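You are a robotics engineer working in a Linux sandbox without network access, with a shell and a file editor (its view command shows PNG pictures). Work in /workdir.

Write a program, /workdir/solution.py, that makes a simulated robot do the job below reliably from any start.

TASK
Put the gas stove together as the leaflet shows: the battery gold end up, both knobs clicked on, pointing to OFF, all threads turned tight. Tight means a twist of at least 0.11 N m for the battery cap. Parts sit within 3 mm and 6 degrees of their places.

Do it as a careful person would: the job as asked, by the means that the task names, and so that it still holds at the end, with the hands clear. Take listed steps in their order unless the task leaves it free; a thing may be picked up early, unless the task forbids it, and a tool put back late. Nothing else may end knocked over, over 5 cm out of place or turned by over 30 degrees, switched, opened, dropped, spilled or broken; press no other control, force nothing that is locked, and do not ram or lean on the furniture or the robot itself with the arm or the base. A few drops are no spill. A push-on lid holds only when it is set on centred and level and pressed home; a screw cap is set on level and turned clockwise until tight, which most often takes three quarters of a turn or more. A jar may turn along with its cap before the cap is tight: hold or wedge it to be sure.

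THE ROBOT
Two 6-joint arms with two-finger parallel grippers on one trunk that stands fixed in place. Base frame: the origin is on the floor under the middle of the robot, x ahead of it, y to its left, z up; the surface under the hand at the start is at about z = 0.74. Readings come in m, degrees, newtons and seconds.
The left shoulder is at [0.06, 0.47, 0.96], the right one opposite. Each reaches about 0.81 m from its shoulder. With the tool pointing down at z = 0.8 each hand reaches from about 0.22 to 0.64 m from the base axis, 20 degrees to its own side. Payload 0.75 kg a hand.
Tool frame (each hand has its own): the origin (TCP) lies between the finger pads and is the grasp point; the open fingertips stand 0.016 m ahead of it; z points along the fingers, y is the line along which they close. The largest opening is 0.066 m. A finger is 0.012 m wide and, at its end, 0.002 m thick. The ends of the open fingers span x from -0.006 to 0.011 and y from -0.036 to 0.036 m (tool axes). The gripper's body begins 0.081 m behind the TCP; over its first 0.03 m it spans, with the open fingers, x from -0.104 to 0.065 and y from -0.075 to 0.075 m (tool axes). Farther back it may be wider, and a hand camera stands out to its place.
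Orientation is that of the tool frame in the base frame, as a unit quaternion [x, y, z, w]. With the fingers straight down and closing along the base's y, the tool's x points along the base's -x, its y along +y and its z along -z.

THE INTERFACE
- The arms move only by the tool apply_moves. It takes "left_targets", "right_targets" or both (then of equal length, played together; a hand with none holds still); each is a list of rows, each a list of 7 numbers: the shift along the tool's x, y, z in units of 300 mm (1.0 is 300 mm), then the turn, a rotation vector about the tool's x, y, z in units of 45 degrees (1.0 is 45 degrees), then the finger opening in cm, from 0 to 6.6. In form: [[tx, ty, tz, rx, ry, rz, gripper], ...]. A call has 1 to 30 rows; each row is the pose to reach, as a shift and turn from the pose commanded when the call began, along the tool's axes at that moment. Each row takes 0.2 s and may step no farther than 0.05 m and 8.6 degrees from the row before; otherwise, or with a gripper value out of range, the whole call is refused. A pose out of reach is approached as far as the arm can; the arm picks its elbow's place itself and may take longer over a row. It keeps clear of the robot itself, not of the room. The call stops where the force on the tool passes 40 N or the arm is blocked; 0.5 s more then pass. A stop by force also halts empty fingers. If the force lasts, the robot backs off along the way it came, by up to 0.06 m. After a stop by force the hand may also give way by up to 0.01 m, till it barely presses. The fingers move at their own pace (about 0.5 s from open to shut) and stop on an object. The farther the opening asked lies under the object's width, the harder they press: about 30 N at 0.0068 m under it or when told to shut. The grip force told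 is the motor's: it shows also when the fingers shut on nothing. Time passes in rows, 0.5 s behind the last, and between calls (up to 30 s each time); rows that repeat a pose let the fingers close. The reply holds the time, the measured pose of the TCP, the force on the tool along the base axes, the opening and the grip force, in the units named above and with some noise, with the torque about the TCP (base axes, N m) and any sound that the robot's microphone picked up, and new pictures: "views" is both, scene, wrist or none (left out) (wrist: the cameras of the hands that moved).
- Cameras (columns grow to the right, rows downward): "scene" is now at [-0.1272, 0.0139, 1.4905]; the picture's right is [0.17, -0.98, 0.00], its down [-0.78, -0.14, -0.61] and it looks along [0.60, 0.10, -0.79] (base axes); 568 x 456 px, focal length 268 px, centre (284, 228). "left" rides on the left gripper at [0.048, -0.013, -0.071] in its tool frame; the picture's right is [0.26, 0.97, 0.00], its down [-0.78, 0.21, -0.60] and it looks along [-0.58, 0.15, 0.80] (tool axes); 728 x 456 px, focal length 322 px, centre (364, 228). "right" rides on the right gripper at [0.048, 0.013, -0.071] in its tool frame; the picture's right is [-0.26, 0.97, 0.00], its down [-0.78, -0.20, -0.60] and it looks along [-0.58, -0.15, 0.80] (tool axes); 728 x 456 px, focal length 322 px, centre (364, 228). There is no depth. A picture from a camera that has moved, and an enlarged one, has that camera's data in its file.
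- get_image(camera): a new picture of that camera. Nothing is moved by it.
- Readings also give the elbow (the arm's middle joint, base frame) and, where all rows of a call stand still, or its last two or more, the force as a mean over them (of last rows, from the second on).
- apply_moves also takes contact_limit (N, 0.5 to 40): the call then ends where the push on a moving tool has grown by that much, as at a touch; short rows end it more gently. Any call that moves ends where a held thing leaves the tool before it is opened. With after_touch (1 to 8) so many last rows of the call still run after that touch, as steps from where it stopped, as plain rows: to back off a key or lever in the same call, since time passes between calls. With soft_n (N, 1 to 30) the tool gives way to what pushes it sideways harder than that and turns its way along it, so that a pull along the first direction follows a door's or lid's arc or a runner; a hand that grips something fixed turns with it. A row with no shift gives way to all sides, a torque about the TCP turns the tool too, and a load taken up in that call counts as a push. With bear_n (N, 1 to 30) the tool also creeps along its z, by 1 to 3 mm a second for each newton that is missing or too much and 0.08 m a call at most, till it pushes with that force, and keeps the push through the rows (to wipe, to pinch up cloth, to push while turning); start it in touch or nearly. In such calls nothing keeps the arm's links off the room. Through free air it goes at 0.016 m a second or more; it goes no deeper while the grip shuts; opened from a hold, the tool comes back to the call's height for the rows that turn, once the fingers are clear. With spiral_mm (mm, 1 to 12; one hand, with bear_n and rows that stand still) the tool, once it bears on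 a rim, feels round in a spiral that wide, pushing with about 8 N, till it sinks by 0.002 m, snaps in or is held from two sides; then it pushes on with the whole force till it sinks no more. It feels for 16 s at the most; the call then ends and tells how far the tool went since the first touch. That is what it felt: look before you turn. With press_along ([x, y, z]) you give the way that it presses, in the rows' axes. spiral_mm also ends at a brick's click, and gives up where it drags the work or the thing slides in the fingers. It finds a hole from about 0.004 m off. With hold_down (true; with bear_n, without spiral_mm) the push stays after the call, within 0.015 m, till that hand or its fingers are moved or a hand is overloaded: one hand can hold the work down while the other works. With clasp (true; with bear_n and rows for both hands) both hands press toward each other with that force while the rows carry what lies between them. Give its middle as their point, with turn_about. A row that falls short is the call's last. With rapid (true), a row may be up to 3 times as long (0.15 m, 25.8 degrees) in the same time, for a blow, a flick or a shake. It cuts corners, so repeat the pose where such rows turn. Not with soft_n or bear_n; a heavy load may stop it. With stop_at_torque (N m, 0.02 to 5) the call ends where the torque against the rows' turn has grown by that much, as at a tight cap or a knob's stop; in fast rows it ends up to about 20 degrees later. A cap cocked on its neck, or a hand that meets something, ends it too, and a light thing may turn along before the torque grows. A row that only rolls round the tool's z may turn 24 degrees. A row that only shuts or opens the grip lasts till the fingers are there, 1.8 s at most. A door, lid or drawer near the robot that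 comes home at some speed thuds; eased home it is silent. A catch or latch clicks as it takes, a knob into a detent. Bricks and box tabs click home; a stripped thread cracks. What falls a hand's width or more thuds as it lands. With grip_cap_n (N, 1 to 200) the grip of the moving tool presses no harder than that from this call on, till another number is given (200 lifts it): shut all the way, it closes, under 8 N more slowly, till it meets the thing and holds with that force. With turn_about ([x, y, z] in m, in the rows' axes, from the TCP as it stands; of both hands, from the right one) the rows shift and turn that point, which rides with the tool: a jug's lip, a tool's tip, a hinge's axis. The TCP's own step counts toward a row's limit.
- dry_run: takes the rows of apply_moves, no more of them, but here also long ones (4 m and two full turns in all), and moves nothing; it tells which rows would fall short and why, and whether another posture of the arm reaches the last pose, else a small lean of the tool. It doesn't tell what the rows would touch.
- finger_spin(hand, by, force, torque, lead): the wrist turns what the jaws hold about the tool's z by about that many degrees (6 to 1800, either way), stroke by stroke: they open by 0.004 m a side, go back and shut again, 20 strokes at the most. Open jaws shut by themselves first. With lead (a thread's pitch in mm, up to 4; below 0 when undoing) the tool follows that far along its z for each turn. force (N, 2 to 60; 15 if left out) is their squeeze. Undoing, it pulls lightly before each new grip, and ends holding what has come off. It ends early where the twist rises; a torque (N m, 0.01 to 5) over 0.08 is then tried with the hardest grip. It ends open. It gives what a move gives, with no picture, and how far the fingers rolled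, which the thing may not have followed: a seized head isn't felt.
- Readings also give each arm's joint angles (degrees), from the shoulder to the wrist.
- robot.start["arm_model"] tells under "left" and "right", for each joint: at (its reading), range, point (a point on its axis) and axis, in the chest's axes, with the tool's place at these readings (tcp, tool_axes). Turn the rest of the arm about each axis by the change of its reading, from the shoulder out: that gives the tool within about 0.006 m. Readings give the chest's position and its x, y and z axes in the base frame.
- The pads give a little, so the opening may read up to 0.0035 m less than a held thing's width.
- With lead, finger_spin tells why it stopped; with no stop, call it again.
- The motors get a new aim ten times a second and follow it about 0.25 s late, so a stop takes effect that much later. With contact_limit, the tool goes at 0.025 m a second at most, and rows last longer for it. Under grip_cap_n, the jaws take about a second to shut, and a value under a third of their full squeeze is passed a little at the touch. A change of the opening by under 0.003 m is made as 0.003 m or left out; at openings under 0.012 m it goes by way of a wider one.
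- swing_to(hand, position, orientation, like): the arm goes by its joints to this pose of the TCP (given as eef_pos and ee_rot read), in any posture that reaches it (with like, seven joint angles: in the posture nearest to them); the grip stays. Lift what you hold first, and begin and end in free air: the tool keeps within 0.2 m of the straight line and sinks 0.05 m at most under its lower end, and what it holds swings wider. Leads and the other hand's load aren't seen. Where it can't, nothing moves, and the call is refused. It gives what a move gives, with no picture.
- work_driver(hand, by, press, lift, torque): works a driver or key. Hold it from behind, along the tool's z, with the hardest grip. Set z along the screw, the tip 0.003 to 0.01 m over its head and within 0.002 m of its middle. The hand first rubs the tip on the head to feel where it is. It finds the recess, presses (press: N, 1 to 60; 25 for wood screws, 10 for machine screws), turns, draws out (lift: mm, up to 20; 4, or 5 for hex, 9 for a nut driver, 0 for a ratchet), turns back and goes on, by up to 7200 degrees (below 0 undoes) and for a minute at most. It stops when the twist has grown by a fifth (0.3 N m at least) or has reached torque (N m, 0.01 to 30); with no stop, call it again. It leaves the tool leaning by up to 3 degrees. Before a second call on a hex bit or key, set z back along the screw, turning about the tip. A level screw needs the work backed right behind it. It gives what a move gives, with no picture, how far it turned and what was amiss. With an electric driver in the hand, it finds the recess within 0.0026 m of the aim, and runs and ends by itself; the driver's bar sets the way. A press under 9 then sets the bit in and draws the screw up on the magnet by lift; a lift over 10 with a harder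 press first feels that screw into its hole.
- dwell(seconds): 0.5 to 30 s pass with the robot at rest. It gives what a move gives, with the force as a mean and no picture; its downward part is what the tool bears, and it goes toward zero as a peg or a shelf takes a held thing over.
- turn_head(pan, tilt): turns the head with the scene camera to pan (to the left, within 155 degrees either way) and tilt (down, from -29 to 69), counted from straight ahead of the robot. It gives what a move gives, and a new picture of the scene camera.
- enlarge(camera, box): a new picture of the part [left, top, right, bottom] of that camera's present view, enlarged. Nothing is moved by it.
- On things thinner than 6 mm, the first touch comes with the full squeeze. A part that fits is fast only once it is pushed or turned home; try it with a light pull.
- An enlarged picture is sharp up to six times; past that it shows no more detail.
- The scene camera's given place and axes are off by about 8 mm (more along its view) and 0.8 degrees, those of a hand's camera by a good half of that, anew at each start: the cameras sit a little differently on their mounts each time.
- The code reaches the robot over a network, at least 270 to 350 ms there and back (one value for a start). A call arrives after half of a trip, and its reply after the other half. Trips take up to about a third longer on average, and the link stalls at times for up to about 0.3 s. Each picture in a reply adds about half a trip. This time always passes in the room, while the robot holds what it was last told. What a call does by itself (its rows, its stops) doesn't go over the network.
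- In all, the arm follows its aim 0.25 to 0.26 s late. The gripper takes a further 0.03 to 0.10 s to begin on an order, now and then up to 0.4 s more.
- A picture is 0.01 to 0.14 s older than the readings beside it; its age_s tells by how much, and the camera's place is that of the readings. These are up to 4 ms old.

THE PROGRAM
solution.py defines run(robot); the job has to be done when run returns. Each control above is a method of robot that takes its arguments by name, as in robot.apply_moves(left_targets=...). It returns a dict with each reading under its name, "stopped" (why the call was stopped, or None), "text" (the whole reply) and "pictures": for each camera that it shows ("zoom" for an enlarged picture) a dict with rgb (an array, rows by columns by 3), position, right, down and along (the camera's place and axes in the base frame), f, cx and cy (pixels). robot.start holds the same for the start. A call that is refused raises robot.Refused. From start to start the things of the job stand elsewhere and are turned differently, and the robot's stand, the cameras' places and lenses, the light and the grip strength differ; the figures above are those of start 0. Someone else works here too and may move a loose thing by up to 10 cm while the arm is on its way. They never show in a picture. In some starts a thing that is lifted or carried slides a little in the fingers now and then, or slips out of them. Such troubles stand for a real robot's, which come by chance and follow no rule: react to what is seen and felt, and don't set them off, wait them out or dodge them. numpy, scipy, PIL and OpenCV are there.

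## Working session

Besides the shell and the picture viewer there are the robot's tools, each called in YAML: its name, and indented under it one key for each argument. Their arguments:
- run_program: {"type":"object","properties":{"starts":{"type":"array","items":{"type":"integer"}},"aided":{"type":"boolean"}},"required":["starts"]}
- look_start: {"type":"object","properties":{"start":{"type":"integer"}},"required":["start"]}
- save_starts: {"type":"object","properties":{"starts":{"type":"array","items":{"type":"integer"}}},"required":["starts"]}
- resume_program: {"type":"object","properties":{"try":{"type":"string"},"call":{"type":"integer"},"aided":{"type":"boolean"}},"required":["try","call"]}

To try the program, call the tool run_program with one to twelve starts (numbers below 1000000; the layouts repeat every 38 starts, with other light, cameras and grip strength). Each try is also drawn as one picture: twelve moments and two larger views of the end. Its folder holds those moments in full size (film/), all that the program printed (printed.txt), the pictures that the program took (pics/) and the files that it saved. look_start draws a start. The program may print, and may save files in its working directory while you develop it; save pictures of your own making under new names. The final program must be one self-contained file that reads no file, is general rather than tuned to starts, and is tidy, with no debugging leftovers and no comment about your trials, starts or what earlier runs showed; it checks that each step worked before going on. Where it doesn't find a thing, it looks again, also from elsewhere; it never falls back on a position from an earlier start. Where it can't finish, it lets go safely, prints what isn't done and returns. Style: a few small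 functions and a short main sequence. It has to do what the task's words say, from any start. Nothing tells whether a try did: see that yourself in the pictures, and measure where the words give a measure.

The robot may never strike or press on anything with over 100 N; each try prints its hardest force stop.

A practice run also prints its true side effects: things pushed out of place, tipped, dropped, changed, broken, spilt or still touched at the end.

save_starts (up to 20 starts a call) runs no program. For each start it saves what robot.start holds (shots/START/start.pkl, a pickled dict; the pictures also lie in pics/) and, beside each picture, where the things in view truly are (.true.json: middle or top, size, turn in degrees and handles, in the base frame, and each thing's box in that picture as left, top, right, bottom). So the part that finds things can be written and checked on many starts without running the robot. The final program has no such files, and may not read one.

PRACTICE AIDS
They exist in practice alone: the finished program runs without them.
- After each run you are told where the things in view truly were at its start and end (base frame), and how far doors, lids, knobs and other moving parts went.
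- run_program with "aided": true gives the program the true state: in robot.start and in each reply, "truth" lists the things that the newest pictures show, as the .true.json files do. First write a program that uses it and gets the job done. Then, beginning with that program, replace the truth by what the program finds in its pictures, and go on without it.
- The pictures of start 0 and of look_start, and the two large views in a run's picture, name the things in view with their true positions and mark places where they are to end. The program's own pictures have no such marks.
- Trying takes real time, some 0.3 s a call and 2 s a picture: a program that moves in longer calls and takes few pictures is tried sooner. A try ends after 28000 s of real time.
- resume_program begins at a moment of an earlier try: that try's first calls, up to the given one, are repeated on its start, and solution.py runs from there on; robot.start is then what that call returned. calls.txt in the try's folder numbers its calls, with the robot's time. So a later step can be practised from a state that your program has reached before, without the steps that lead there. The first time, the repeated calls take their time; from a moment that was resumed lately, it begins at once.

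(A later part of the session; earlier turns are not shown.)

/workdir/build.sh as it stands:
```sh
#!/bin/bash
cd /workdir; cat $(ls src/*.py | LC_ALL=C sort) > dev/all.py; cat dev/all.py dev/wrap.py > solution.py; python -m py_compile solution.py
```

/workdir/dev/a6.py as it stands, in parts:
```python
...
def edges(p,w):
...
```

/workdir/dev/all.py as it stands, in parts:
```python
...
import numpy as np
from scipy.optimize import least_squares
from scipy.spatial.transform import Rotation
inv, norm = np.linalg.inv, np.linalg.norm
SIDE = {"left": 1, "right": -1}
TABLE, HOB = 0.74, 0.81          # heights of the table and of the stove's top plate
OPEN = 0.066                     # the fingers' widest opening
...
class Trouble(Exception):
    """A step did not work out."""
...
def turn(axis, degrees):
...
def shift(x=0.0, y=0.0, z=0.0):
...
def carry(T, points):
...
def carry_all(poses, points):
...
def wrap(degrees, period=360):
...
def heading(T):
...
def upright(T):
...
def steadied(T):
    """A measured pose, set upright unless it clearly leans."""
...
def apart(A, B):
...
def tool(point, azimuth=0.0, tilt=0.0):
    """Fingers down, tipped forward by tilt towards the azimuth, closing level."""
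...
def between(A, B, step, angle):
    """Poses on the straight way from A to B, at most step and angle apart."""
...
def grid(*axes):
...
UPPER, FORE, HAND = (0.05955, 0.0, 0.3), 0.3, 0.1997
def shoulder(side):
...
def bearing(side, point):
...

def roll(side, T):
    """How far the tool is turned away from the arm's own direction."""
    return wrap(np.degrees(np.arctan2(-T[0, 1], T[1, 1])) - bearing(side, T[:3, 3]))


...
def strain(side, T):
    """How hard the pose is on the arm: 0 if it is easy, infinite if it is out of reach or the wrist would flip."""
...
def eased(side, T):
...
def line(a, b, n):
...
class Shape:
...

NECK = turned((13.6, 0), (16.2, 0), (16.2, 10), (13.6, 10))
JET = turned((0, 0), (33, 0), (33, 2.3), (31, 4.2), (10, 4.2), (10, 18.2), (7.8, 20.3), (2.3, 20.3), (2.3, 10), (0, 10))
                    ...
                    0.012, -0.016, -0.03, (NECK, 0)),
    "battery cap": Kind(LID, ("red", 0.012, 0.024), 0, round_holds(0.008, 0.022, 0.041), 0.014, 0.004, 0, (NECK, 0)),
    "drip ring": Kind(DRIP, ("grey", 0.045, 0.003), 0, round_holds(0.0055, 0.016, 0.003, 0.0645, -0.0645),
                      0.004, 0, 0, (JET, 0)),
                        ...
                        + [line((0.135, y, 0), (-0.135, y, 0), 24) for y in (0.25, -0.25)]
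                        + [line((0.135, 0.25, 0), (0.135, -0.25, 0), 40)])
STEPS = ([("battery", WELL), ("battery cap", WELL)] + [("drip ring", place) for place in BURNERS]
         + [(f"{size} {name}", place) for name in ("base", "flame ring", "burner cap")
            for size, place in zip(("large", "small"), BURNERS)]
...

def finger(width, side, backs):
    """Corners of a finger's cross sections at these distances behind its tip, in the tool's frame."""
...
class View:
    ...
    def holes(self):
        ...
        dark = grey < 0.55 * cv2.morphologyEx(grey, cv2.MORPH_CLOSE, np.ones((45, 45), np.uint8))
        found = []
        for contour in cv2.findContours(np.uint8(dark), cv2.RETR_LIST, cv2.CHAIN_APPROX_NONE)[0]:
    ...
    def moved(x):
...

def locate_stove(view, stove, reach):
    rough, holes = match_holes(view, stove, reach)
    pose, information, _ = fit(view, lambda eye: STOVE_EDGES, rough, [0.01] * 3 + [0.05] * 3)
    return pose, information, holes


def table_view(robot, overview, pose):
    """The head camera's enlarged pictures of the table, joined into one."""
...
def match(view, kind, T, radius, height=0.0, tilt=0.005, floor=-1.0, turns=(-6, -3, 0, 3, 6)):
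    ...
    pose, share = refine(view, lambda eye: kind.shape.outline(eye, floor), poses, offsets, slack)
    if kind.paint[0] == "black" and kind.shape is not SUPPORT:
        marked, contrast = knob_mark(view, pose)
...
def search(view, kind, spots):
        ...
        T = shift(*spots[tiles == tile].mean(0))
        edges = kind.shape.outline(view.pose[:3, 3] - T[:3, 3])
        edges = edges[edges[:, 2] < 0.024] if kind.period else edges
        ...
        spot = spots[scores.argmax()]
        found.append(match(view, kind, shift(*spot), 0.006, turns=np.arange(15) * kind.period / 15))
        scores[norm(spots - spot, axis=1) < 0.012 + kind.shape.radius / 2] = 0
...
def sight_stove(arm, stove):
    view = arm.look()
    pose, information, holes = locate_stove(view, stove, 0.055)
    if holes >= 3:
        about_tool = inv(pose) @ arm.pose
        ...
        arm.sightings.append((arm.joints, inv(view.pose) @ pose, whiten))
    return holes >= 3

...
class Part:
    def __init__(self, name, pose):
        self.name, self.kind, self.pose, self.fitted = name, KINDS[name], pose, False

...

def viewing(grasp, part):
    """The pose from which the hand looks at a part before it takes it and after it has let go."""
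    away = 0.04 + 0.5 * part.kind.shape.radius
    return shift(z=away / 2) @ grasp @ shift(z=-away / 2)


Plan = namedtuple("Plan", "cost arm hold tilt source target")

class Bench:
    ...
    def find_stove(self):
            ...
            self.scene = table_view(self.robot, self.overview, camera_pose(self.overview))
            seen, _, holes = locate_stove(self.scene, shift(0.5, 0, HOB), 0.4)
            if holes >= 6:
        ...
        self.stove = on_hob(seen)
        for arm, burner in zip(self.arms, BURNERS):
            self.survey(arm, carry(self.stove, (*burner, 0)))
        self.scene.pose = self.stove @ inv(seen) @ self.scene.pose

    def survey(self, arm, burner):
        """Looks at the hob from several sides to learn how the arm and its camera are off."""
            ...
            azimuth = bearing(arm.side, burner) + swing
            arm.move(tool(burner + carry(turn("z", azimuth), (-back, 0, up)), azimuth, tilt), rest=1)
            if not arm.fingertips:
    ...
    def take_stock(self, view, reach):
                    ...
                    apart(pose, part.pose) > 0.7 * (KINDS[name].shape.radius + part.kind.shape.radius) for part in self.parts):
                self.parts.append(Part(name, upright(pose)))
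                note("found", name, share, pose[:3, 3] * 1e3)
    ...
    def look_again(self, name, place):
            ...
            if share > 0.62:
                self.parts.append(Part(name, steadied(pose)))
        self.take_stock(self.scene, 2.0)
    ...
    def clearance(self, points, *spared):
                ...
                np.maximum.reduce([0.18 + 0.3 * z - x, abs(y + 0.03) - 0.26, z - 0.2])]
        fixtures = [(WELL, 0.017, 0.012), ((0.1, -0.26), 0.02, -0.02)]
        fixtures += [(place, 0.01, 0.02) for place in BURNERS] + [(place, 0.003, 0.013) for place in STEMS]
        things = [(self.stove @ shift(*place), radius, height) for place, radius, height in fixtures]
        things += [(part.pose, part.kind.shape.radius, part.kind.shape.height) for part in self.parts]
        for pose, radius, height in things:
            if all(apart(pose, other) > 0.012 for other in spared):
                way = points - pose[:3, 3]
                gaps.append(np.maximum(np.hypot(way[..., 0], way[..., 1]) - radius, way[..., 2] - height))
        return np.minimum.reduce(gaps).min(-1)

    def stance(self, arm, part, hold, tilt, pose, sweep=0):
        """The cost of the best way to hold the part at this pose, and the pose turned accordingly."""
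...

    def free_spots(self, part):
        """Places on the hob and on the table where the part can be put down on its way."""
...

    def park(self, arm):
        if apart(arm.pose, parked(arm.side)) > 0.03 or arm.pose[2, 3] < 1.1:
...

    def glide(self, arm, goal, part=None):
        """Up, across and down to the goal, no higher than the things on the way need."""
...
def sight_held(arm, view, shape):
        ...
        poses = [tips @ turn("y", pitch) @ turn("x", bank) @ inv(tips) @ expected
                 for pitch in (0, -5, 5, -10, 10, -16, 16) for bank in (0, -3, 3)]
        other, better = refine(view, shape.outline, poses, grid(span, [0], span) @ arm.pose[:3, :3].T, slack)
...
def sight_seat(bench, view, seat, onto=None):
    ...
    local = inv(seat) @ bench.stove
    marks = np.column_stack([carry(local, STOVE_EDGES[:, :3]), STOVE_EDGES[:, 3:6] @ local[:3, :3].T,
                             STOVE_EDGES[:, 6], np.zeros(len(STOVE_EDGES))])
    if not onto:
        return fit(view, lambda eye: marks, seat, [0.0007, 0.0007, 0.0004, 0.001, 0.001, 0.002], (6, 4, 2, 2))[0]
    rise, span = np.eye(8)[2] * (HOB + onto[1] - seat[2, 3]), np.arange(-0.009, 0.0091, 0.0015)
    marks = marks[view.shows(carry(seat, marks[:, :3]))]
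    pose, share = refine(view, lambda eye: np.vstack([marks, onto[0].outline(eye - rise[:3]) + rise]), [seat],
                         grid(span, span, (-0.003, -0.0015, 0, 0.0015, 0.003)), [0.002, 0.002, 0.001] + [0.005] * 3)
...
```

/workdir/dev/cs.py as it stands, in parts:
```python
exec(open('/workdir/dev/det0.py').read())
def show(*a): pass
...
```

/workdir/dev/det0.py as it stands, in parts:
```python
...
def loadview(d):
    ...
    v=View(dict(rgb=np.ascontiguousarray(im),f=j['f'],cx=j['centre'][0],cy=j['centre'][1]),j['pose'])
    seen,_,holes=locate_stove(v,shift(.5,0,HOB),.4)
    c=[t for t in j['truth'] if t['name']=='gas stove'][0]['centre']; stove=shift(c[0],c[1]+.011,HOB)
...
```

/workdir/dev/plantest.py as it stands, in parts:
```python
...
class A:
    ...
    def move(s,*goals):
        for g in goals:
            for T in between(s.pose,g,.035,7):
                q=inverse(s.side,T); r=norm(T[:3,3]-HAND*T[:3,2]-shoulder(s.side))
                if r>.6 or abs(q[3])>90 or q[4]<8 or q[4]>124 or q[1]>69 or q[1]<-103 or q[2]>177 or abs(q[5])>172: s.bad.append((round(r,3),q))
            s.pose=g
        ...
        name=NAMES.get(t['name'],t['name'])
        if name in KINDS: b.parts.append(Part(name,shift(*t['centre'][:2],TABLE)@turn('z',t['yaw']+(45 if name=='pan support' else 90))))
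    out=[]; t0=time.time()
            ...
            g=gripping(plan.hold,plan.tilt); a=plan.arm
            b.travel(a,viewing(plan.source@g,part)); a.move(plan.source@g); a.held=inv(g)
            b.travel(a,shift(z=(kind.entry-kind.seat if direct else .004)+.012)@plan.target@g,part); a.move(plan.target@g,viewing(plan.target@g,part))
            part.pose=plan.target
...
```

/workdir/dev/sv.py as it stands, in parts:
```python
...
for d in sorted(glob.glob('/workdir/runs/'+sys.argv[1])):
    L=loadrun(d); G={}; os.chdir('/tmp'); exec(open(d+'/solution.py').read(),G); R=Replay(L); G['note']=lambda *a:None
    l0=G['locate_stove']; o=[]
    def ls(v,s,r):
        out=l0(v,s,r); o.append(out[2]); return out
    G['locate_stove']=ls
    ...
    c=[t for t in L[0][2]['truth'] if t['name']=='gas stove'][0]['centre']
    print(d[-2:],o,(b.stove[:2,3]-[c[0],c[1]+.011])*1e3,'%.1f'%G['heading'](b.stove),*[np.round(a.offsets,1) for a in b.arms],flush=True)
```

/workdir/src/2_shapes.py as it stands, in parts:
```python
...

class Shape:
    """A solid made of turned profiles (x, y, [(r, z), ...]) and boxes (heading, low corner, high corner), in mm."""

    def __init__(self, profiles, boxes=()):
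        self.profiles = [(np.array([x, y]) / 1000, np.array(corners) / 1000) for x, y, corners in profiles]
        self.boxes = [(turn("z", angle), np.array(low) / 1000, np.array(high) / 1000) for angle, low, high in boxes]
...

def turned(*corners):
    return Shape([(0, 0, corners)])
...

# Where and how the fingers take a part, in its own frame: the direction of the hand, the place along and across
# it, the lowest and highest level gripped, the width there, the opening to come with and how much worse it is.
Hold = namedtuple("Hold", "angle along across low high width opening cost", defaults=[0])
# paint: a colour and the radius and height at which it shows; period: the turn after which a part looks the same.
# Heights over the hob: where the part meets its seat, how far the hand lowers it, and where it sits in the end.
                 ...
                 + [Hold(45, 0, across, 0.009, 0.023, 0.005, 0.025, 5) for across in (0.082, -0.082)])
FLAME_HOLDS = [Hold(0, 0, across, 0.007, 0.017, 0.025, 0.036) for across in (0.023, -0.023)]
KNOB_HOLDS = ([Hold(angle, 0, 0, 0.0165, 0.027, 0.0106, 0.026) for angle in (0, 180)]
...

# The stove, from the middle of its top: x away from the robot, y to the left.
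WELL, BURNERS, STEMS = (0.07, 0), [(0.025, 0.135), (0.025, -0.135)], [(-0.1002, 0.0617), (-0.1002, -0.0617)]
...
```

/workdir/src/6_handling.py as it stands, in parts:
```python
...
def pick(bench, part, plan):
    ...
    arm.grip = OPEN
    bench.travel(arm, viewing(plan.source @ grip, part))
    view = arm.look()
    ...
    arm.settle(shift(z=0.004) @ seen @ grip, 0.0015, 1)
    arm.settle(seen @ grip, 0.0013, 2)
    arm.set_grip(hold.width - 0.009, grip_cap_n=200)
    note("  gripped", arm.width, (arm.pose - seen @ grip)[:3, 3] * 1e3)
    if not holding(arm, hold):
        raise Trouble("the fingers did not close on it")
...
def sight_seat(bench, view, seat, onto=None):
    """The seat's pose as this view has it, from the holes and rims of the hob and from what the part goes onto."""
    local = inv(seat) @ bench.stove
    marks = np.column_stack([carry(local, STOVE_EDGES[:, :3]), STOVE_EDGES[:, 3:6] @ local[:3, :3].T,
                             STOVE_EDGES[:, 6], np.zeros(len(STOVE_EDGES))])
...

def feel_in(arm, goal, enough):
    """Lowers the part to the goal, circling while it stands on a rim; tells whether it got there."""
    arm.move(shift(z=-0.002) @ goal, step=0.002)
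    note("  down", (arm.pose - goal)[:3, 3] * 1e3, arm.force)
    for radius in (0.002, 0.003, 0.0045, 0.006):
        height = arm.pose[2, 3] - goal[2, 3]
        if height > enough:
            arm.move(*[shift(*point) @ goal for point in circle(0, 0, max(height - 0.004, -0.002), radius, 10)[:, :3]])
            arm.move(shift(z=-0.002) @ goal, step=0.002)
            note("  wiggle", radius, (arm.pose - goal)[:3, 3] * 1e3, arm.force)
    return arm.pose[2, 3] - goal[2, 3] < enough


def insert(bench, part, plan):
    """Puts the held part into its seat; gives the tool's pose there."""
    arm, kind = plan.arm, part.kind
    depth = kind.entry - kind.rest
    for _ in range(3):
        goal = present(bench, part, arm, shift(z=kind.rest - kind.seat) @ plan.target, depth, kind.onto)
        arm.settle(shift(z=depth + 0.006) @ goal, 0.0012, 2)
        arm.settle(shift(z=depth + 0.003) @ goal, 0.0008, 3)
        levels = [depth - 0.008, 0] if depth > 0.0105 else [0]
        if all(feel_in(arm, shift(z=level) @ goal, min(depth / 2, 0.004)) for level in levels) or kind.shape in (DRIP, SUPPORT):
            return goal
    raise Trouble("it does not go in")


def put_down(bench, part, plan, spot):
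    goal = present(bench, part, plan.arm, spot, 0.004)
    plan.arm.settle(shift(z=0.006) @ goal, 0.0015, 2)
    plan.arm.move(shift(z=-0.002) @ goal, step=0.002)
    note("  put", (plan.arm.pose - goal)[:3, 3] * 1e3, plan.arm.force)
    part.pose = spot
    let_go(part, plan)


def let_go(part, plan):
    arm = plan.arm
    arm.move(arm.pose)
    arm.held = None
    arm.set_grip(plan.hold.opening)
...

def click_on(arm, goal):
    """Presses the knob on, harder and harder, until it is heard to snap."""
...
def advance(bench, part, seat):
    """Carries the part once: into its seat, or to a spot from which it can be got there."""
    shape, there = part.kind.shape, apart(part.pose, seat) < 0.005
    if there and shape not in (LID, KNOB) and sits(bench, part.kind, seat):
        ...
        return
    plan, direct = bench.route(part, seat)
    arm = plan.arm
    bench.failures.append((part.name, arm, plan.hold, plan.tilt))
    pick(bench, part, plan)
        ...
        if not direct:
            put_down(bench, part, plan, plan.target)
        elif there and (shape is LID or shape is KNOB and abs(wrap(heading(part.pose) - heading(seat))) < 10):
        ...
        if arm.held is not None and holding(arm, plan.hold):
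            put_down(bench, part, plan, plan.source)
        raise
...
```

View /workdir/pics/a.png

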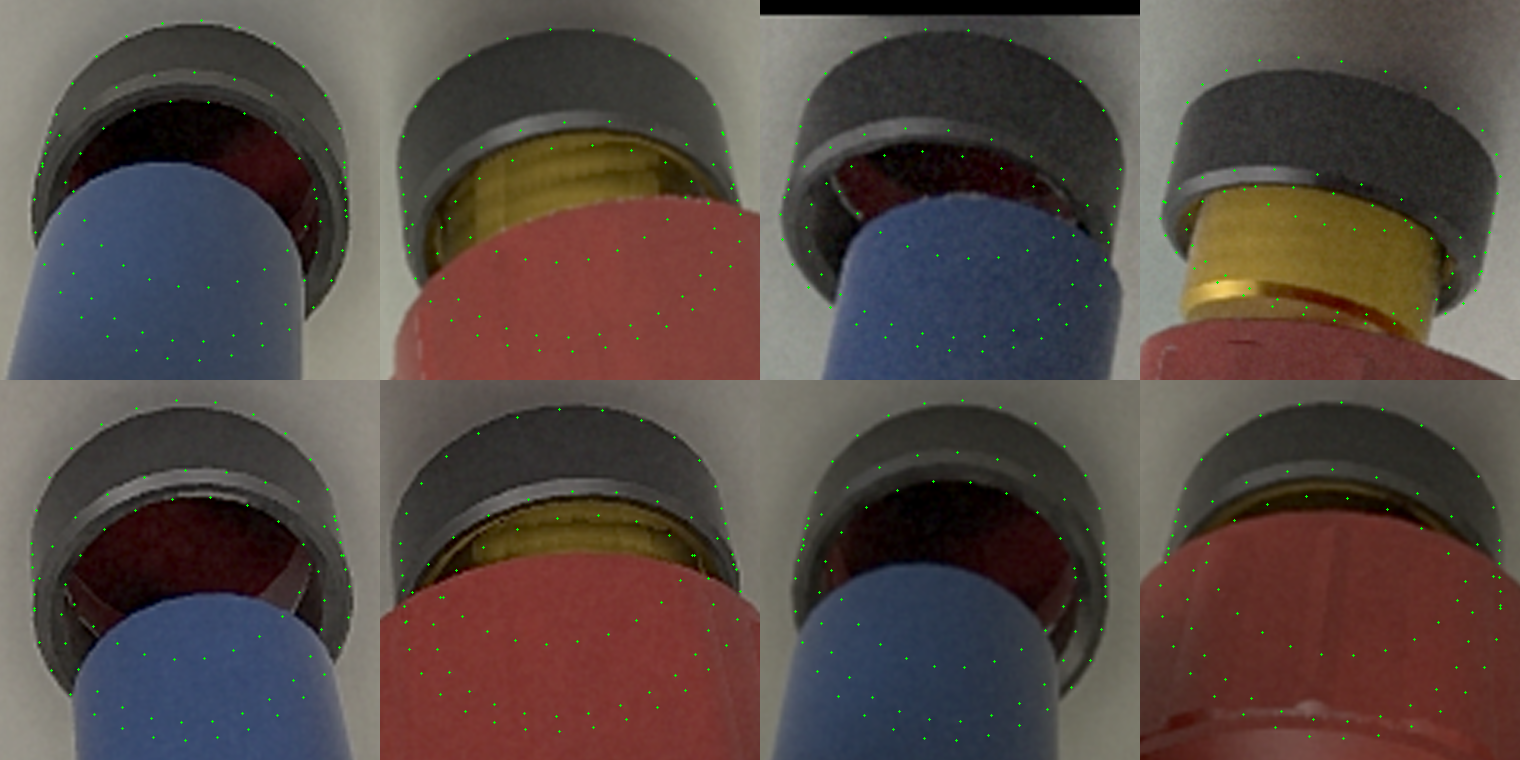

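```bash
cd /workdir && export OMP_NUM_THREADS=1 && cat > /tmp/v.py <<'E'
import sys; sys.argv=sys.argv[:1]
exec(open('/workdir/dev/ev3.py').read())
C=[c for c in cases('held','battery','01[12]*') if 'target' in c and apart(c['target'],c['stove']@shift(*WELL))<.005 and c['run'][-2:]!='90']
W=[]
for c in C:
    v=cview(c); k=KINDS[c['name']]; b=B(); b.stove=c['stove']; v.hide(carry(c['T'],k.shape.edges[:,:3]))
    W.append((c,v,b,sight_seat(b,v,c['target']),np.degrees(np.arctan2(-c['tool'][0,1],c['tool'][1,1]))))
for r,h,ch in ((16,10,1),(16.2,10,1),(16.4,10,1),(16.2,9.6,1),(16.2,10.4,1),(16.2,10,.7)):
    P=[(13.5,0),(r,0),(r,h-ch),(r-ch,h),(14.2,h),(13.5,h-.7)]
    S={'battery':turned(*P),'battery cap':Shape([(0,0,P),(0,0,[(0,0),(12.9,0),(12.9,18),(12,19),(0,19)])])}
    o={n:[] for n in S}
    for c,v,b,s0,az in W:
        s1=sight_seat(b,v,c['target'],(S[c['name']],0)); o[c['name']].append(np.r_[carry(turn('z',-az),(s1-s0)[:3,3])*1e3,SHARE*100])
    print(r,h,ch,*[(np.round(np.mean(x,0),1).tolist(),np.round(np.std(x,0)[:3],1).tolist()) for x in o.values()])
E
python /tmp/v.py
```

```text
16 10 1 ([-1.2, -0.1, 0.8, 79.0], [0.4, 0.5, 0.7]) ([-0.8, -0.1, 0.5, 75.7], [0.8, 0.5, 0.6])
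16.2 10 1 ([-1.2, -0.0, 0.7, 91.3], [0.3, 0.6, 0.4]) ([-0.6, 0.0, 0.3, 80.9], [1.2, 0.5, 0.8])
16.4 10 1 ([-0.6, -0.0, 0.2, 89.7], [0.5, 0.6, 0.4]) ([-0.0, 0.1, 0.0, 91.2], [1.0, 0.5, 0.6])
16.2 9.6 1 ([-1.1, -0.0, 0.7, 82.0], [0.6, 0.6, 0.4]) ([-0.5, 0.1, 0.5, 86.1], [1.1, 0.4, 0.8])
16.2 10.4 1 ([-1.2, -0.1, 0.5, 86.7], [0.3, 0.6, 0.4]) ([-0.9, 0.0, 0.4, 74.9], [1.1, 0.5, 0.7])
16.2 10 0.7 ([-1.0, 0.0, 0.6, 90.3], [0.4, 0.6, 0.3]) ([-0.7, 0.0, 0.5, 79.8], [1.0, 0.5, 0.7])
```

```bash
cd /workdir && export OMP_NUM_THREADS=1 && python - <<'E'
exec(open('/workdir/dev/ed.py').read())
sub(SH,'NECK = turned((13.6, 0), (16.2, 0), (16.2, 10), (13.6, 10))','''NECK_WALL = (13.5, 0), (16.45, 0), (16.45, 9), (15.45, 10), (14.2, 10), (13.5, 9.3)
NECK, LOADED_NECK = turned(*NECK_WALL), Shape([(0, 0, NECK_WALL), (0, 0, [(0, 0), (12.9, 0), (12.9, 18), (12, 19), (0, 19)])])''')
sub(SH,'''round_holds(0.008, 0.022, 0.041), 0.014, 0.004, 0, (NECK, 0)),''','''round_holds(0.008, 0.022, 0.041),
                        0.014, 0.004, 0, (LOADED_NECK, 0)),''')
sub(SH,'''                        + [line((0.135, 0.25, 0), (0.135, -0.25, 0), 40)])
''','''                        + [line((0.135, 0.25, 0), (0.135, -0.25, 0), 40)])
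STOVE_EDGES = np.pad(STOVE_EDGES, ((0, 0), (0, 1)))
''')
sub(SH,'''def finger(width''','''def placed(shape, point, eye):
    """The outline of a shape that stands at the point."""
    return shape.outline(eye - point) + np.pad(point, (0, 5))


def bare_hob(eye):
    return np.vstack([STOVE_EDGES] + [placed(shape, (*place, 0), eye) for shape, place in zip((NECK, JET, JET), (WELL, *BURNERS))])


def finger(width''')
span(PI,'def locate_stove(','def table_view','''def locate_stove(view, stove, reach):
    """The bare stove's pose, its information matrix, the share of its edges seen and the number of holes."""
    rough, holes = match_holes(view, stove, reach)
    return *fit(view, bare_hob, rough, [0.01] * 3 + [0.05] * 3, (8, 5, 3, 2, 2)), holes


''')
sub(BE,'seen, _, holes = locate_stove','seen, _, _, holes = locate_stove')
sub(AR,'''    pose, information, holes = locate_stove(view, stove, 0.055)
    if holes >= 3:''','''    pose, information, share, holes = locate_stove(view, stove, 0.055)
    note("  hob", holes, share, (pose - stove)[:3, 3] * 1e3)
    trusted = holes >= 3 or holes >= 1 and share > 0.45
    if trusted:''')
sub(AR,'return holes >= 3','return trusted')
span(HA,'    marks = np.column_stack([carry(local','    if not onto','''    marks = np.hstack([carry(local, STOVE_EDGES[:, :3]), STOVE_EDGES[:, 3:6] @ local[:3, :3].T, STOVE_EDGES[:, 6:]])
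''')
sub(HA,'rise, span = np.eye(8)[2] * (HOB + onto[1] - seat[2, 3]), ','foot, span = (0, 0, HOB + onto[1] - seat[2, 3]), ')
sub(HA,'onto[0].outline(eye - rise[:3]) + rise','placed(onto[0], foot, eye)')
sub(HA,'for bank in (0, -3, 3)]','for bank in (0, -3, 3, -8, 8)]')
sub('dev/det0.py','seen,_,holes=','seen,_,_,holes=')
sub('dev/sv.py',"exec(open(d+'/solution.py').read(),G)","exec(open('/workdir/dev/all.py').read(),G)")
sub('dev/sv.py',"o.append(out[2])","o.append('%d/%d'%(out[3],100*out[2]))")
sub('dev/sv.py',"print(d[-2:],o,","print(d[-2:],*o,")
E
./build.sh; python dev/sv.py '012*'
```

```text
84 8/72 5/74 4/66 8/69 3/74 4/75 4/72 3/69 4/69 5/66 4/69 1/67 5/67 3/67 2/65 [0.82 0.82] -0.1 [-0.9  0.1  0.2  2.5 -0.7 -3.8] [-0.8  0.  -0.2  2.3  0.4  2.3]
85 7/67 3/65 4/57 7/65 2/68 3/66 2/65 4/58 3/60 6/55 3/57 1/56 4/64 2/59 2/53 [-0.09  3.35] 0.4 [-0.3  0.2  0.   2.2  0.8 -2.5] [ 0.9 -0.  -0.1 -1.3 -1.   1.5]
86 8/71 5/73 3/60 6/70 1/71 5/69 4/68 3/61 4/71 5/72 3/71 1/68 6/71 3/67 3/67 [7.76 2.14] 0.4 [ 0.6  0.1 -0.2 -0.6 -1.1 -2.3] [ 0.7  0.  -0.  -1.  -3.3 -0.2]
87 8/72 3/65 4/59 5/69 3/68 4/58 3/69 4/64 4/65 5/65 4/64 1/66 5/70 3/66 2/64 [-3.11 -1.13] -0.1 [-0.   0.4 -0.6  0.   1.5 -2.1] [-0.1  0.1 -0.  -0.4  1.3  1.2]
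88 8/67 5/64 4/63 5/64 1/63 3/57 2/59 3/61 5/69 5/70 4/64 2/68 6/75 3/67 3/66 [-0.86 -1.04] -0.3 [-0.3 -0.  -0.1  0.3 -0.1  2.3] [-0.8 -0.2  0.   1.8  0.9 -0.8]
89 8/71 3/72 4/59 6/68 1/64 3/66 2/65 3/60 3/58 5/64 4/63 1/60 6/67 2/68 2/62 [ 4.42 -5.49] -0.1 [ 0.1  0.1 -0.5 -1.9 -1.7 -1.5] [ 1.   0.5 -0.5 -4.3 -0.3  1.7]
90 8/69 3/73 3/64 7/74 4/75 3/72 4/71 4/65 3/68 5/71 2/68 2/69 4/75 3/70 3/68 [-8.38 -1.8 ] 0.2 [ 1.3 -0.3  0.1 -3.8  2.6 -2.2] [-0.9 -0.3  0.4  1.9  2.2  0.1]
91 8/72 3/55 4/51 5/56 3/60 3/57 2/52 4/53 3/72 5/70 3/70 1/68 6/72 3/66 2/66 [-3.83 -0.53] 0.1 [-0.7  0.  -0.1  1.7  1.2  1.1] [ 0.8  0.3 -0.4 -2.3  1.4  3.3]
```

```bash
cd /workdir && export OMP_NUM_THREADS=1 && cp -r src src_bak2 && python - <<'E'
exec(open('/workdir/dev/ed.py').read())
# ---- shapes
sub(SH,'''class Shape:
''','''def moved(T, edges):
    return np.hstack([carry(T, edges[:, :3]), edges[:, 3:6] @ T[:3, :3].T, edges[:, 6:]])


class Shape:
''')
sub(SH,'''low corner, high corner), in mm."""

''','''low corner, high corner), in mm."""
    frame = np.eye(4)

''')
sub(SH,'''def turned(*corners):''','''class Tipped:
    """A shape that lies on its side or upside down; frame is its pose over the place where it rests."""

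    def __init__(self, shape, frame):
        self.shape, self.frame, self.edges = shape, frame, moved(frame, shape.edges)
        self.radius, self.height = norm(self.edges[:, :2], axis=1).max(), self.edges[:, 2].max()

    def outline(self, eye, floor=-1.0):
        return moved(self.frame, self.shape.outline(carry(inv(self.frame), eye)))


def turned(*corners):''')
span(SH,'# Where and how the fingers','# paint: a colour','''# Where and how the fingers take a part, in its own frame: the direction of the hand, the place along and across it,
# the lowest and highest level gripped, the width there, the opening to come with, how much worse than the best hold
# it is, and the tilts that the hand may have.
TILTS, STEEP = (-30, -15, 0, 10, 20, 30, 38, 45, 52), (-48, -45, -42, 42, 45, 48)
Hold = namedtuple("Hold", "angle along across low high width opening cost tilts", defaults=[0, TILTS])
''')
sub(SH,'0.025, 0.036) for across','0.025, 0.036, 0, TILTS[:6]) for across')
sub(SH,'''# The stove, from''','''
def on_side(kind):
    """The same kind of part as it lies with its top towards +x."""
    hold, radius = kind.holds[0], kind.shape.radius
    shape = Tipped(kind.shape, shift(z=radius) @ turn("y", 90) @ shift(z=-(hold.low + hold.high) / 2))
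    holds = [hold._replace(angle=angle, low=radius - 0.007, high=radius + 0.007, tilts=(-15, 0, 15, 30) + STEEP)
             for angle in (0, 180)]
    if hold.across:
        holds = [holds[1]._replace(across=across, tilts=(58,)) for across in (hold.across, -hold.across)]
    return Kind(shape, (kind.paint[0], 0.002, 1.5 * radius), 360, holds)


def upside_down(kind, low, high, width):
    holds = [Hold(angle, 0, 0, low, high, width, min(width + 0.02, OPEN), 0, STEEP) for angle in (0, 180)]
    return Kind(Tipped(kind.shape, shift(z=kind.shape.height) @ turn("y", 180)), kind.paint, 0, holds)


# The ways in which a part can lie: upright, on its side and upside down.
POSTURES = {name: [kind] for name, kind in KINDS.items()}
POSTURES["battery"].append(on_side(KINDS["battery"]))
for _name, *_hold in (("battery cap", 0.01, 0.024, 0.041), ("large base", 0.01, 0.024, 0.0576),
                      ("small base", 0.01, 0.024, 0.0468), ("large flame ring", 0.012, 0.0175, 0.0424),
                      ("small flame ring", 0.003, 0.011, 0.056), ("large burner cap", 0.003, 0.0095, 0.044),
                      ("small burner cap", 0.003, 0.0095, 0.035)):
    POSTURES[_name] += [on_side(KINDS[_name]), upside_down(KINDS[_name], *_hold)]

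# The stove, from''')
span(SH,'def placed(','def bare_hob','''def placed(shape, point, eye):
    """The outline of a shape that stands at the point."""
    return moved(shift(*point), shape.outline(eye - point))


''')
sub(G,'''def roll(side, T):
    """How far the tool is turned away from the arm's own direction."""
    return wrap(np.degrees(np.arctan2(-T[0, 1], T[1, 1])) - bearing(side, T[:3, 3]))
''','''def facing(T):
    """The azimuth of a tool pose."""
    return np.degrees(np.arctan2(-T[0, 1], T[1, 1]))


def roll(side, T):
    """How far the tool is turned away from the arm's own direction."""
    return wrap(facing(T) - bearing(side, T[:3, 3]))
''')
sub(G,'from scipy.optimize','from scipy.ndimage import grey_closing, maximum_filter1d\nfrom scipy.optimize')
# ---- search
sub(SE,'if kind.paint[0] == "black" and kind.shape is not SUPPORT:','if kind.shape in (KNOB, *CAPS):')
span(SE,'        edges = kind.shape.outline(view.pose[:3, 3] - T','    found = []','''        for angle in range(0, 360, 20) if isinstance(kind.shape, Tipped) and kind.period else [0]:
            pose = T @ turn("z", angle)
            edges = kind.shape.outline(carry(inv(pose), view.pose[:3, 3]))
            edges = edges[edges[:, 2] < 0.024] if kind.shape in (KNOB, SUPPORT) else edges
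            scan = view.scan(pose, edges[::1 + len(edges) // 70], spots[tiles == tile] - T[:3, 3], view.blur(T, 0.0015))
            scores[tiles == tile] = np.maximum(scores[tiles == tile], scan)
''')
sub(SE,'turns=np.arange(15) * kind.period / 15))','turns=np.arange(24) * kind.period / 24))')
# ---- bench
sub(BE,'''    def __init__(self, name, pose):
        self.name, self.kind, self.pose, self.fitted = name, KINDS[name], pose, False''','''    def __init__(self, name, kind, pose):
        self.name, self.kind, self.pose, self.fitted = name, kind, pose, False''')
sub(BE,'Part(name, upright(pose))','Part(name, KINDS[name], upright(pose))')
sub(BE,'Part(name, steadied(pose))','Part(name, kind, steadied(pose))')
sub(BE,'''def viewing(grasp, part):''','def viewing(grasp, kind):')
sub(BE,'0.5 * part.kind.shape.radius\n','0.5 * kind.shape.radius\n')
sub(BE,'Plan = namedtuple("Plan", "cost arm hold tilt source target")','# One carry; kind is how the part will lie at the target.\nPlan = namedtuple("Plan", "cost arm hold tilt source target kind")')
span(BE,'        for arm, burner in zip(self.arms, BURNERS):','        self.scene.pose = self.stove @','''        for arm, burners in zip(self.arms, (BURNERS, BURNERS[::-1])):
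            self.survey(arm, carry(self.stove, np.pad(burners, ((0, 0), (0, 1)))))
''')
span(BE,'    def survey(','            arm.move(tool(burner','''    def survey(self, arm, burners):
        """Looks at the near and the far burner from several sides to learn how the arm and its camera are off."""
        for far, back, up, swing, tilt in ((0, 0.12, 0.17, 0, 0), (0, 0.10, 0.11, 50, 0), (0, 0.10, 0.11, -50, 0),
                                           (0, 0.11, 0.05, 0, 40), (0, 0.07, 0.20, 20, -15), (0, 0.10, 0.07, -25, 15),
                                           (0, 0.08, 0.08, 25, 5), (1, 0.16, 0.10, 0, 25), (1, 0.10, 0.06, 15, 42),
                                           (1, 0.12, 0.07, -25, 35)):
            burner = burners[far]
            azimuth = bearing(arm.side, burner) + swing
''')
span(BE,'        fixtures = [(WELL','        return np.minimum.reduce','''        fixtures = [(WELL, 0.017, 0.012), ((0.1, -0.26), 0.02, -0.02)]
        fixtures += [(place, 0.01, 0.02) for place in BURNERS] + [(place, 0.003, 0.013) for place in STEMS]
        things = [(self.stove @ shift(*place), radius, height, False) for place, radius, height in fixtures]
        things += [(part.pose, part.kind.shape.radius, part.kind.shape.height, part.kind.shape is DRIP) for part in self.parts]
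        for pose, radius, height, dish in things:
            if all(apart(pose, other) > 0.012 for other in spared):
                way = points - pose[:3, 3]
                beside = np.hypot(way[..., 0], way[..., 1]) - radius
                gaps.append(np.maximum(abs(beside) - 0.003 if dish else beside, way[..., 2] - height))
''')
span(BE,'    def stance(','    def free_spots(','''    def stance(self, arm, part, kind, grip, opening, pose, sweep=0):
        """The cost of the best way to hold the part at this pose, and the pose turned accordingly."""
        first = 0 if kind.period else bearing(arm.side, pose[:3, 3]) - heading(pose) - facing(grip)
        frames = [pose @ turn("z", first + a) for a in (range(0, 360, kind.period) if kind.period else range(-105, 106, 15))]
        frames = [frame for frame in frames if norm((frame @ grip @ shift(z=-HAND))[:3, 3] - shoulder(arm.side)) < 0.596]
        if not frames or grip[2, 2] > -0.5:
            return np.inf, pose
        grips = [turn("z", -sweep) @ grip, turn("z", sweep) @ grip, shift(z=0.03) @ grip, viewing(grip, kind)]
        points = np.vstack([carry(T, hand_points(opening)) for T in grips[1 - bool(sweep):2] + grips[3:]])
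        room = self.clearance(carry_all(frames, points), pose, part.pose)
        costs = [(roll(arm.side, frame @ grip) / 120) ** 2 for frame in frames] + 300 * np.maximum(0.012 - room, 0)
        best = np.inf, pose
        for k in np.argsort(costs):
            if room[k] > 0.002 and costs[k] < best[0]:
                cost = costs[k] + max(strain(arm.side, frames[k] @ T) for T in grips)
                best = min(best, (cost, frames[k]), key=lambda entry: entry[0])
        return best

    def plan(self, part, source, target, before, after, sweep=0):
        """The best way for one hand to take the part from the source to the target, lying as before and after."""
        best, change = Plan(np.inf, *[None] * 6), after.shape.frame @ inv(before.shape.frame)
        for arm, hold in itertools.product(self.arms, before.holds):
            for tilt in hold.tilts:
                grip = gripping(hold, tilt)
                put, seat = self.stance(arm, part, after, change @ grip, hold.opening, target, sweep)
                cost = put + (tilt / 28) ** 2 + hold.cost + 0.8 * (hold.across * SIDE[arm.side] > 0.01)
                cost += 1.5 * self.failures.count((part.name, arm, hold, tilt))
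                if cost < best.cost:
                    take, start = self.stance(arm, part, before, grip, hold.opening, source)
                    best = min(best, Plan(cost + take, arm, hold, tilt, start, seat, after), key=lambda plan: plan.cost)
        return best

''')
span(BE,'    def free_spots(','    def park(','''    def free_spots(self, part, kind):
        """Poses on the hob and on the table in which the part can be put down on its way."""
        radius = KINDS[part.name].shape.radius
        spots = [(x, y, 0) for x, y in grid((-0.09, -0.03), np.arange(-0.18, 0.19, 0.06))
                 if x - radius > -0.132 and abs(y) + radius < 0.245]
        spots += [(x, y, TABLE - HOB) for x, y in grid([-0.205], np.arange(-0.24, 0.25, 0.06)) if radius < 0.04]
        spots += [(x, y, TABLE - HOB) for x, y in grid((-0.12, 0), (-0.45, -0.37, 0.37, 0.45))]
        body = circle(0, 0, 0.012, kind.shape.radius)[:, :3]
        spots = [self.stove @ shift(*spot) for spot in spots]
        return [spot @ turn("z", angle) for spot in spots for angle in range(0, kind.period or 1, 45)
                if apart(spot, part.pose) > 0.04 and not any(apart(spot, other.pose) < 0.066 and other.kind.shape is DRIP
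                                                             for other in self.parts if other is not part)
                and self.clearance(carry(spot, np.vstack([body, body * [0.5, 0.5, 1]])), part.pose) > 0.0115]

    def route(self, part, seat):
        """The next carry of the part: to its seat or, where no hand can do that well, to a spot between.

        A part that has fallen over is first turned up again, a quarter turn with each carry.
        """
        kind, *tipped = POSTURES[part.name]
        sweep, halfway = 20 * (kind.shape is LID), kind if part.kind is kind else tipped[0]
        if part.kind is kind:
            best = self.plan(part, part.pose, seat, kind, kind, sweep)
        else:
            best = min((self.plan(part, part.pose, spot, part.kind, kind)
                        for spot in [shift(*part.pose[:3, 3])] + self.free_spots(part, kind)), key=lambda plan: plan.cost)
        cost, direct = best.cost, part.kind is kind
        for halt in self.free_spots(part, halfway) if cost > 5 + 2 * (not direct) else []:
            second = self.plan(part, halt, seat if halfway is kind else halt, halfway, kind, sweep * (halfway is kind))
            if second.cost + 3 < cost:
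                first = self.plan(part, part.pose, halt, part.kind, halfway)
                if first.cost + second.cost + 3 + 2 * apart(halt, part.pose) < cost:
                    best, cost, direct = first, first.cost + second.cost + 3 + 2 * apart(halt, part.pose), False
        if cost == np.inf:
            raise Trouble("no hand can get at it")
        note("plan", part.name, best.arm.side, "direct" if direct else "relay", round(cost, 1), best.hold[:3], best.tilt, best.source[:3, 3] * 1e3, round(heading(best.source)), best.target[:3, 3] * 1e3, round(heading(best.target)), [[k is x for k in POSTURES[part.name]].index(True) for x in (part.kind, best.kind)])
        return best, direct

''')
span(BE,'    def glide(',None,'''    def course(self, arm, goal):
        """Poses on the way to the goal: round the leaflet, and turning the way that the wrist allows."""
        corners = [arm.pose, goal]
        for k, end in enumerate([arm.pose, goal]):
            x, y, _ = carry(inv(self.stove), end[:3, 3])
            if x > 0.08 and abs(y) > 0.25 and apart(arm.pose, goal) > 0.15:
                corners.insert(1 if k == 0 else -1, shift(0.05 - x) @ end)
        path = [arm.pose]
        for A, B in zip(corners, corners[1:]):
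            swing = roll(arm.side, B) + bearing(arm.side, B[:3, 3]) - roll(arm.side, A) - bearing(arm.side, A[:3, 3])
            unswung = shift(*B[:3, 3]) @ turn("z", -swing) @ shift(*-B[:3, 3]) @ B
            steps = between(A, unswung, min(0.025, max(apart(A, B), 0.001) * 10 / max(abs(swing), 1)), 7)
            path += [shift(*T[:3, 3]) @ turn("z", swing * (k + 1) / len(steps)) @ shift(*-T[:3, 3]) @ T
                     for k, T in enumerate(steps)]
        return path

    def glide(self, arm, goal, part=None):
        """Up, across and down to the goal. A part is carried low over what lies under it, so that it cannot fall far."""
        path, points, spared = self.course(arm, goal), hand_points(OPEN), []
        floor = np.array([T[2, 3] for T in path])
        if part:
            edges = part.kind.shape.edges
            points = np.vstack([hand_points(arm.width), carry(arm.held, edges[::1 + len(edges) // 120, :3])])
            spared, floor = [part.pose], np.r_[floor[0] + 0.02, np.full(len(path) - 2, floor.min()), floor[-1]]
        rises = np.arange(0, 0.25, 0.005)
        cloud = carry_all([eased(arm.side, shift(z=z - T[2, 3]) @ T) for T, z in zip(path, floor)], points)
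        room = np.array([self.clearance(cloud + [0, 0, rise + 0.004 * bool(part)], *spared) for rise in rises])
        tight = room < np.minimum(0.018, room[20] - 0.002)
        heights = floor + ((rises + 0.005)[:, None] * tight).max(0)
        if part:
            heights = grey_closing(maximum_filter1d(heights, 3, mode="nearest"), 4, mode="nearest")
        else:
            heights = np.maximum(floor, min(max(heights[tight.any(0)], default=0), 1.0))
        arm.move(*[shift(z=z - T[2, 3]) @ T for T, z in zip(path, heights)], goal)
        if arm.adrift:
            arm.anchor()


''')
# ---- handling
sub(HA,'viewing(plan.source @ grip, part)','viewing(plan.source @ grip, kind)')
sub(HA,'''    arm.settle(seen @ grip, 0.0013, 2)
''','''    arm.settle(seen @ grip, 0.0013, 2)
    if norm((arm.pose - seen @ grip)[:3, 3]) > 0.0025:
        arm.settle(seen @ grip, 0.002, 4)
''')
sub(HA,'''    marks = np.hstack([carry(local, STOVE_EDGES[:, :3]), STOVE_EDGES[:, 3:6] @ local[:3, :3].T, STOVE_EDGES[:, 6:]])
''','')
sub(HA,'    local = inv(seat) @ bench.stove\n','    marks = moved(inv(seat) @ bench.stove, STOVE_EDGES)\n')
span(HA,'def feel_in(','def click_on(','''def feel_in(arm, goal, enough):
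    """Lowers the part to the goal; while it stands on a rim, circles and then pecks round. Tells whether it got there."""
    def height():
        return arm.pose[2, 3] - goal[2, 3]

    arm.move(shift(z=-0.002) @ goal, step=0.002)
    note("  down", (arm.pose - goal)[:3, 3] * 1e3, arm.force)
    for radius in (0.002, 0.003, 0.0045):
        if height() > enough:
            arm.move(*[shift(*point) @ goal for point in circle(0, 0, max(height() - 0.004, -0.002), radius, 10)[:, :3]])
            arm.move(shift(z=-0.002) @ goal, step=0.002)
            note("  wiggle", radius, (arm.pose - goal)[:3, 3] * 1e3, arm.force)
    for x, y in circle(0, 0, 0, 0.0023, 6)[[0, 3, 1, 4, 2, 5], :2]:
        if height() > enough:
            arm.settle(shift(x, y, height() + 0.003) @ goal, 0.001, 2)
            arm.move(shift(x, y, -0.002) @ goal, step=0.002)
            note("  wiggle peck", (arm.pose - goal)[:3, 3] * 1e3, arm.force)
    return height() < enough


def insert(bench, part, plan):
    """Puts the held part into its seat; gives the tool's pose there."""
    arm, kind = plan.arm, part.kind
    depth = kind.entry - kind.rest
    for _ in range(2):
        goal = present(bench, part, arm, shift(z=kind.rest - kind.seat) @ plan.target, depth, kind.onto)
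        arm.settle(shift(z=depth + 0.006) @ goal, 0.0012, 2)
        arm.settle(shift(z=depth + 0.003) @ goal, 0.0008, 4)
        levels = [depth - 0.008, 0] if depth > 0.0105 else [0]
        if all(feel_in(arm, shift(z=level) @ goal, min(depth / 2, 0.004)) for level in levels) or kind.shape in (DRIP, SUPPORT):
            return goal
    raise Trouble("it does not go in")


def put_down(bench, part, plan, spot, kind):
    """Puts the held part down at the spot, lying as this kind."""
    arm = plan.arm
    arm.held, part.kind = arm.held @ part.kind.shape.frame @ inv(kind.shape.frame), kind
    goal = present(bench, part, arm, spot, 0.004)
    arm.settle(shift(z=0.006) @ goal, 0.0015, 2)
    arm.move(shift(z=-0.002) @ goal, step=0.002)
    note("  put", (arm.pose - goal)[:3, 3] * 1e3, arm.force)
    part.pose = spot
    let_go(part, plan)


def let_go(part, plan):
    arm = plan.arm
    depth = part.kind.shape.height - carry(inv(arm.held), finger(arm.width, 1, [0]))[:, 2].min()
    arm.move(arm.pose)
    arm.held = None
    arm.set_grip(plan.hold.opening)
    grasp = arm.pose
    arm.move(shift(z=depth + 0.005) @ grasp, step=0.008)
    arm.grip = OPEN
    arm.move(viewing(grasp, part.kind))


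''')
sub(HA,'''    plan, direct = bench.route(part, seat)
    arm = plan.arm
''','''    plan, direct = bench.route(part, seat)
    arm, kind = plan.arm, part.kind
''')
sub(HA,'put_down(bench, part, plan, plan.target)','put_down(bench, part, plan, plan.target, plan.kind)')
sub(HA,'put_down(bench, part, plan, plan.source)','put_down(bench, part, plan, plan.source, kind)')
sub(HA,'''shape, there = part.kind.shape, apart(part.pose, seat) < 0.005''','''shape, there = part.kind.shape, apart(part.pose, seat) < 0.005 and part.kind is KINDS[part.name]''')
# plan test
sub('dev/plantest.py',"Part(name,shift","Part(name,KINDS[name],shift")
sub('dev/plantest.py',"viewing(plan.source@g,part)","viewing(plan.source@g,part.kind)")
sub('dev/plantest.py',"viewing(plan.target@g,part)","viewing(plan.target@g,part.kind)")
sub('dev/plantest.py',"for T in between(s.pose,g,.035,7):\n","for T in between(s.pose,g,.035,7):\n                T=eased(s.side,T)\n")
E
./build.sh; (python dev/plantest.py 0 1 2 3 4 5 & python dev/plantest.py 8 9 14 15 29 37; wait)
```

```text
8 l20(2) r38(3) l0(0) r0(0) r0(0)l20(1) l38(3) r20(1)l0(0) l38(4) l0(1) r20(2) l30(2) r10(0) l0(1) r10(3) 5
0 l20(2) l10(2) l0(0) r10(0) r-15(1)l10(0) l30(3) r0(0)l0(0) l30(2) r0(0)l0(0) l30(2) l10(11)R r20(1) l10(1) l0(1) 7
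9 r52(7) l52(6) l10(1) r10(1) r0(0)l30(1) l0(0)r30(1) r0(0)l30(1) l0(0)r30(2) r0(0)l30(1) l0(0)r30(1) l30(2) r20(1) l10(2) r10(1) 7
1 l30(3) l30(2) l0(0) r10(0) r0(0)l10(0) l45(4) r0(0)l10(0) l0(0)r20(1) l30(2) l45(4) l30(2) r30(1) l0(1) r10(1) 5
14 l45(6) r30(2) l10(0) r0(0) r45(4) l0(0)r10(0) r0(0)l20(1) l0(0)r10(0) r45(5) r38(2) l38(3) r20(1) l-15(1) r0(0) 6
2 r30(3) r30(2) l10(0) r0(0) r45(4) l-15(1)r10(0) r0(0)l20(1) l0(0)r30(2) r45(5) l10(0)r10(0) l10(1) r30(2) l20(1) r0(1) 7
3 l20(2) l10(1) l0(0) r10(0) r0(0)l0(0) l30(2) r0(0)l0(0) l30(3) l20(1) l30(4) l10(0) r10(0) l10(1) l10(0) 4
4 l30(3) l38(2) l0(0) r10(0) r0(0)l30(1) l45(4) r20(1)l10(0) l45(5) l20(1) r45(4) l20(1) r10(1) l0(0) l10(2) 5
5 l20(2) l10(1) l0(0) r10(0) r0(0)l0(0) l30(2) r0(0)l0(0) l30(2) l20(2) l30(3) l38(3) r10(0) l10(0) l0(1) 4
15 l38(5) l38(3) l10(0) r20(1) r0(0)l20(1) l10(1)r30(1) r0(0)l20(1) l0(1)r30(2) r0(0)l20(1) l0(0)r30(2) l20(1) r38(3) l0(0) l-15(1)l30(2) 23
29 l20(3) l30(1) l0(0) r20(1) l45(4) l38(3) r0(0)l0(0) l38(3) l20(1) r38(3) l10(0) r38(3) l10(0) l10(4) 4
37 l30(3) l30(1) l0(0) r20(1) r10(0)l0(0) l38(3) r0(0)l0(0) l38(4) l30(2) l38(3) l10(0) r30(1) l0(0) l10(1) 4
```

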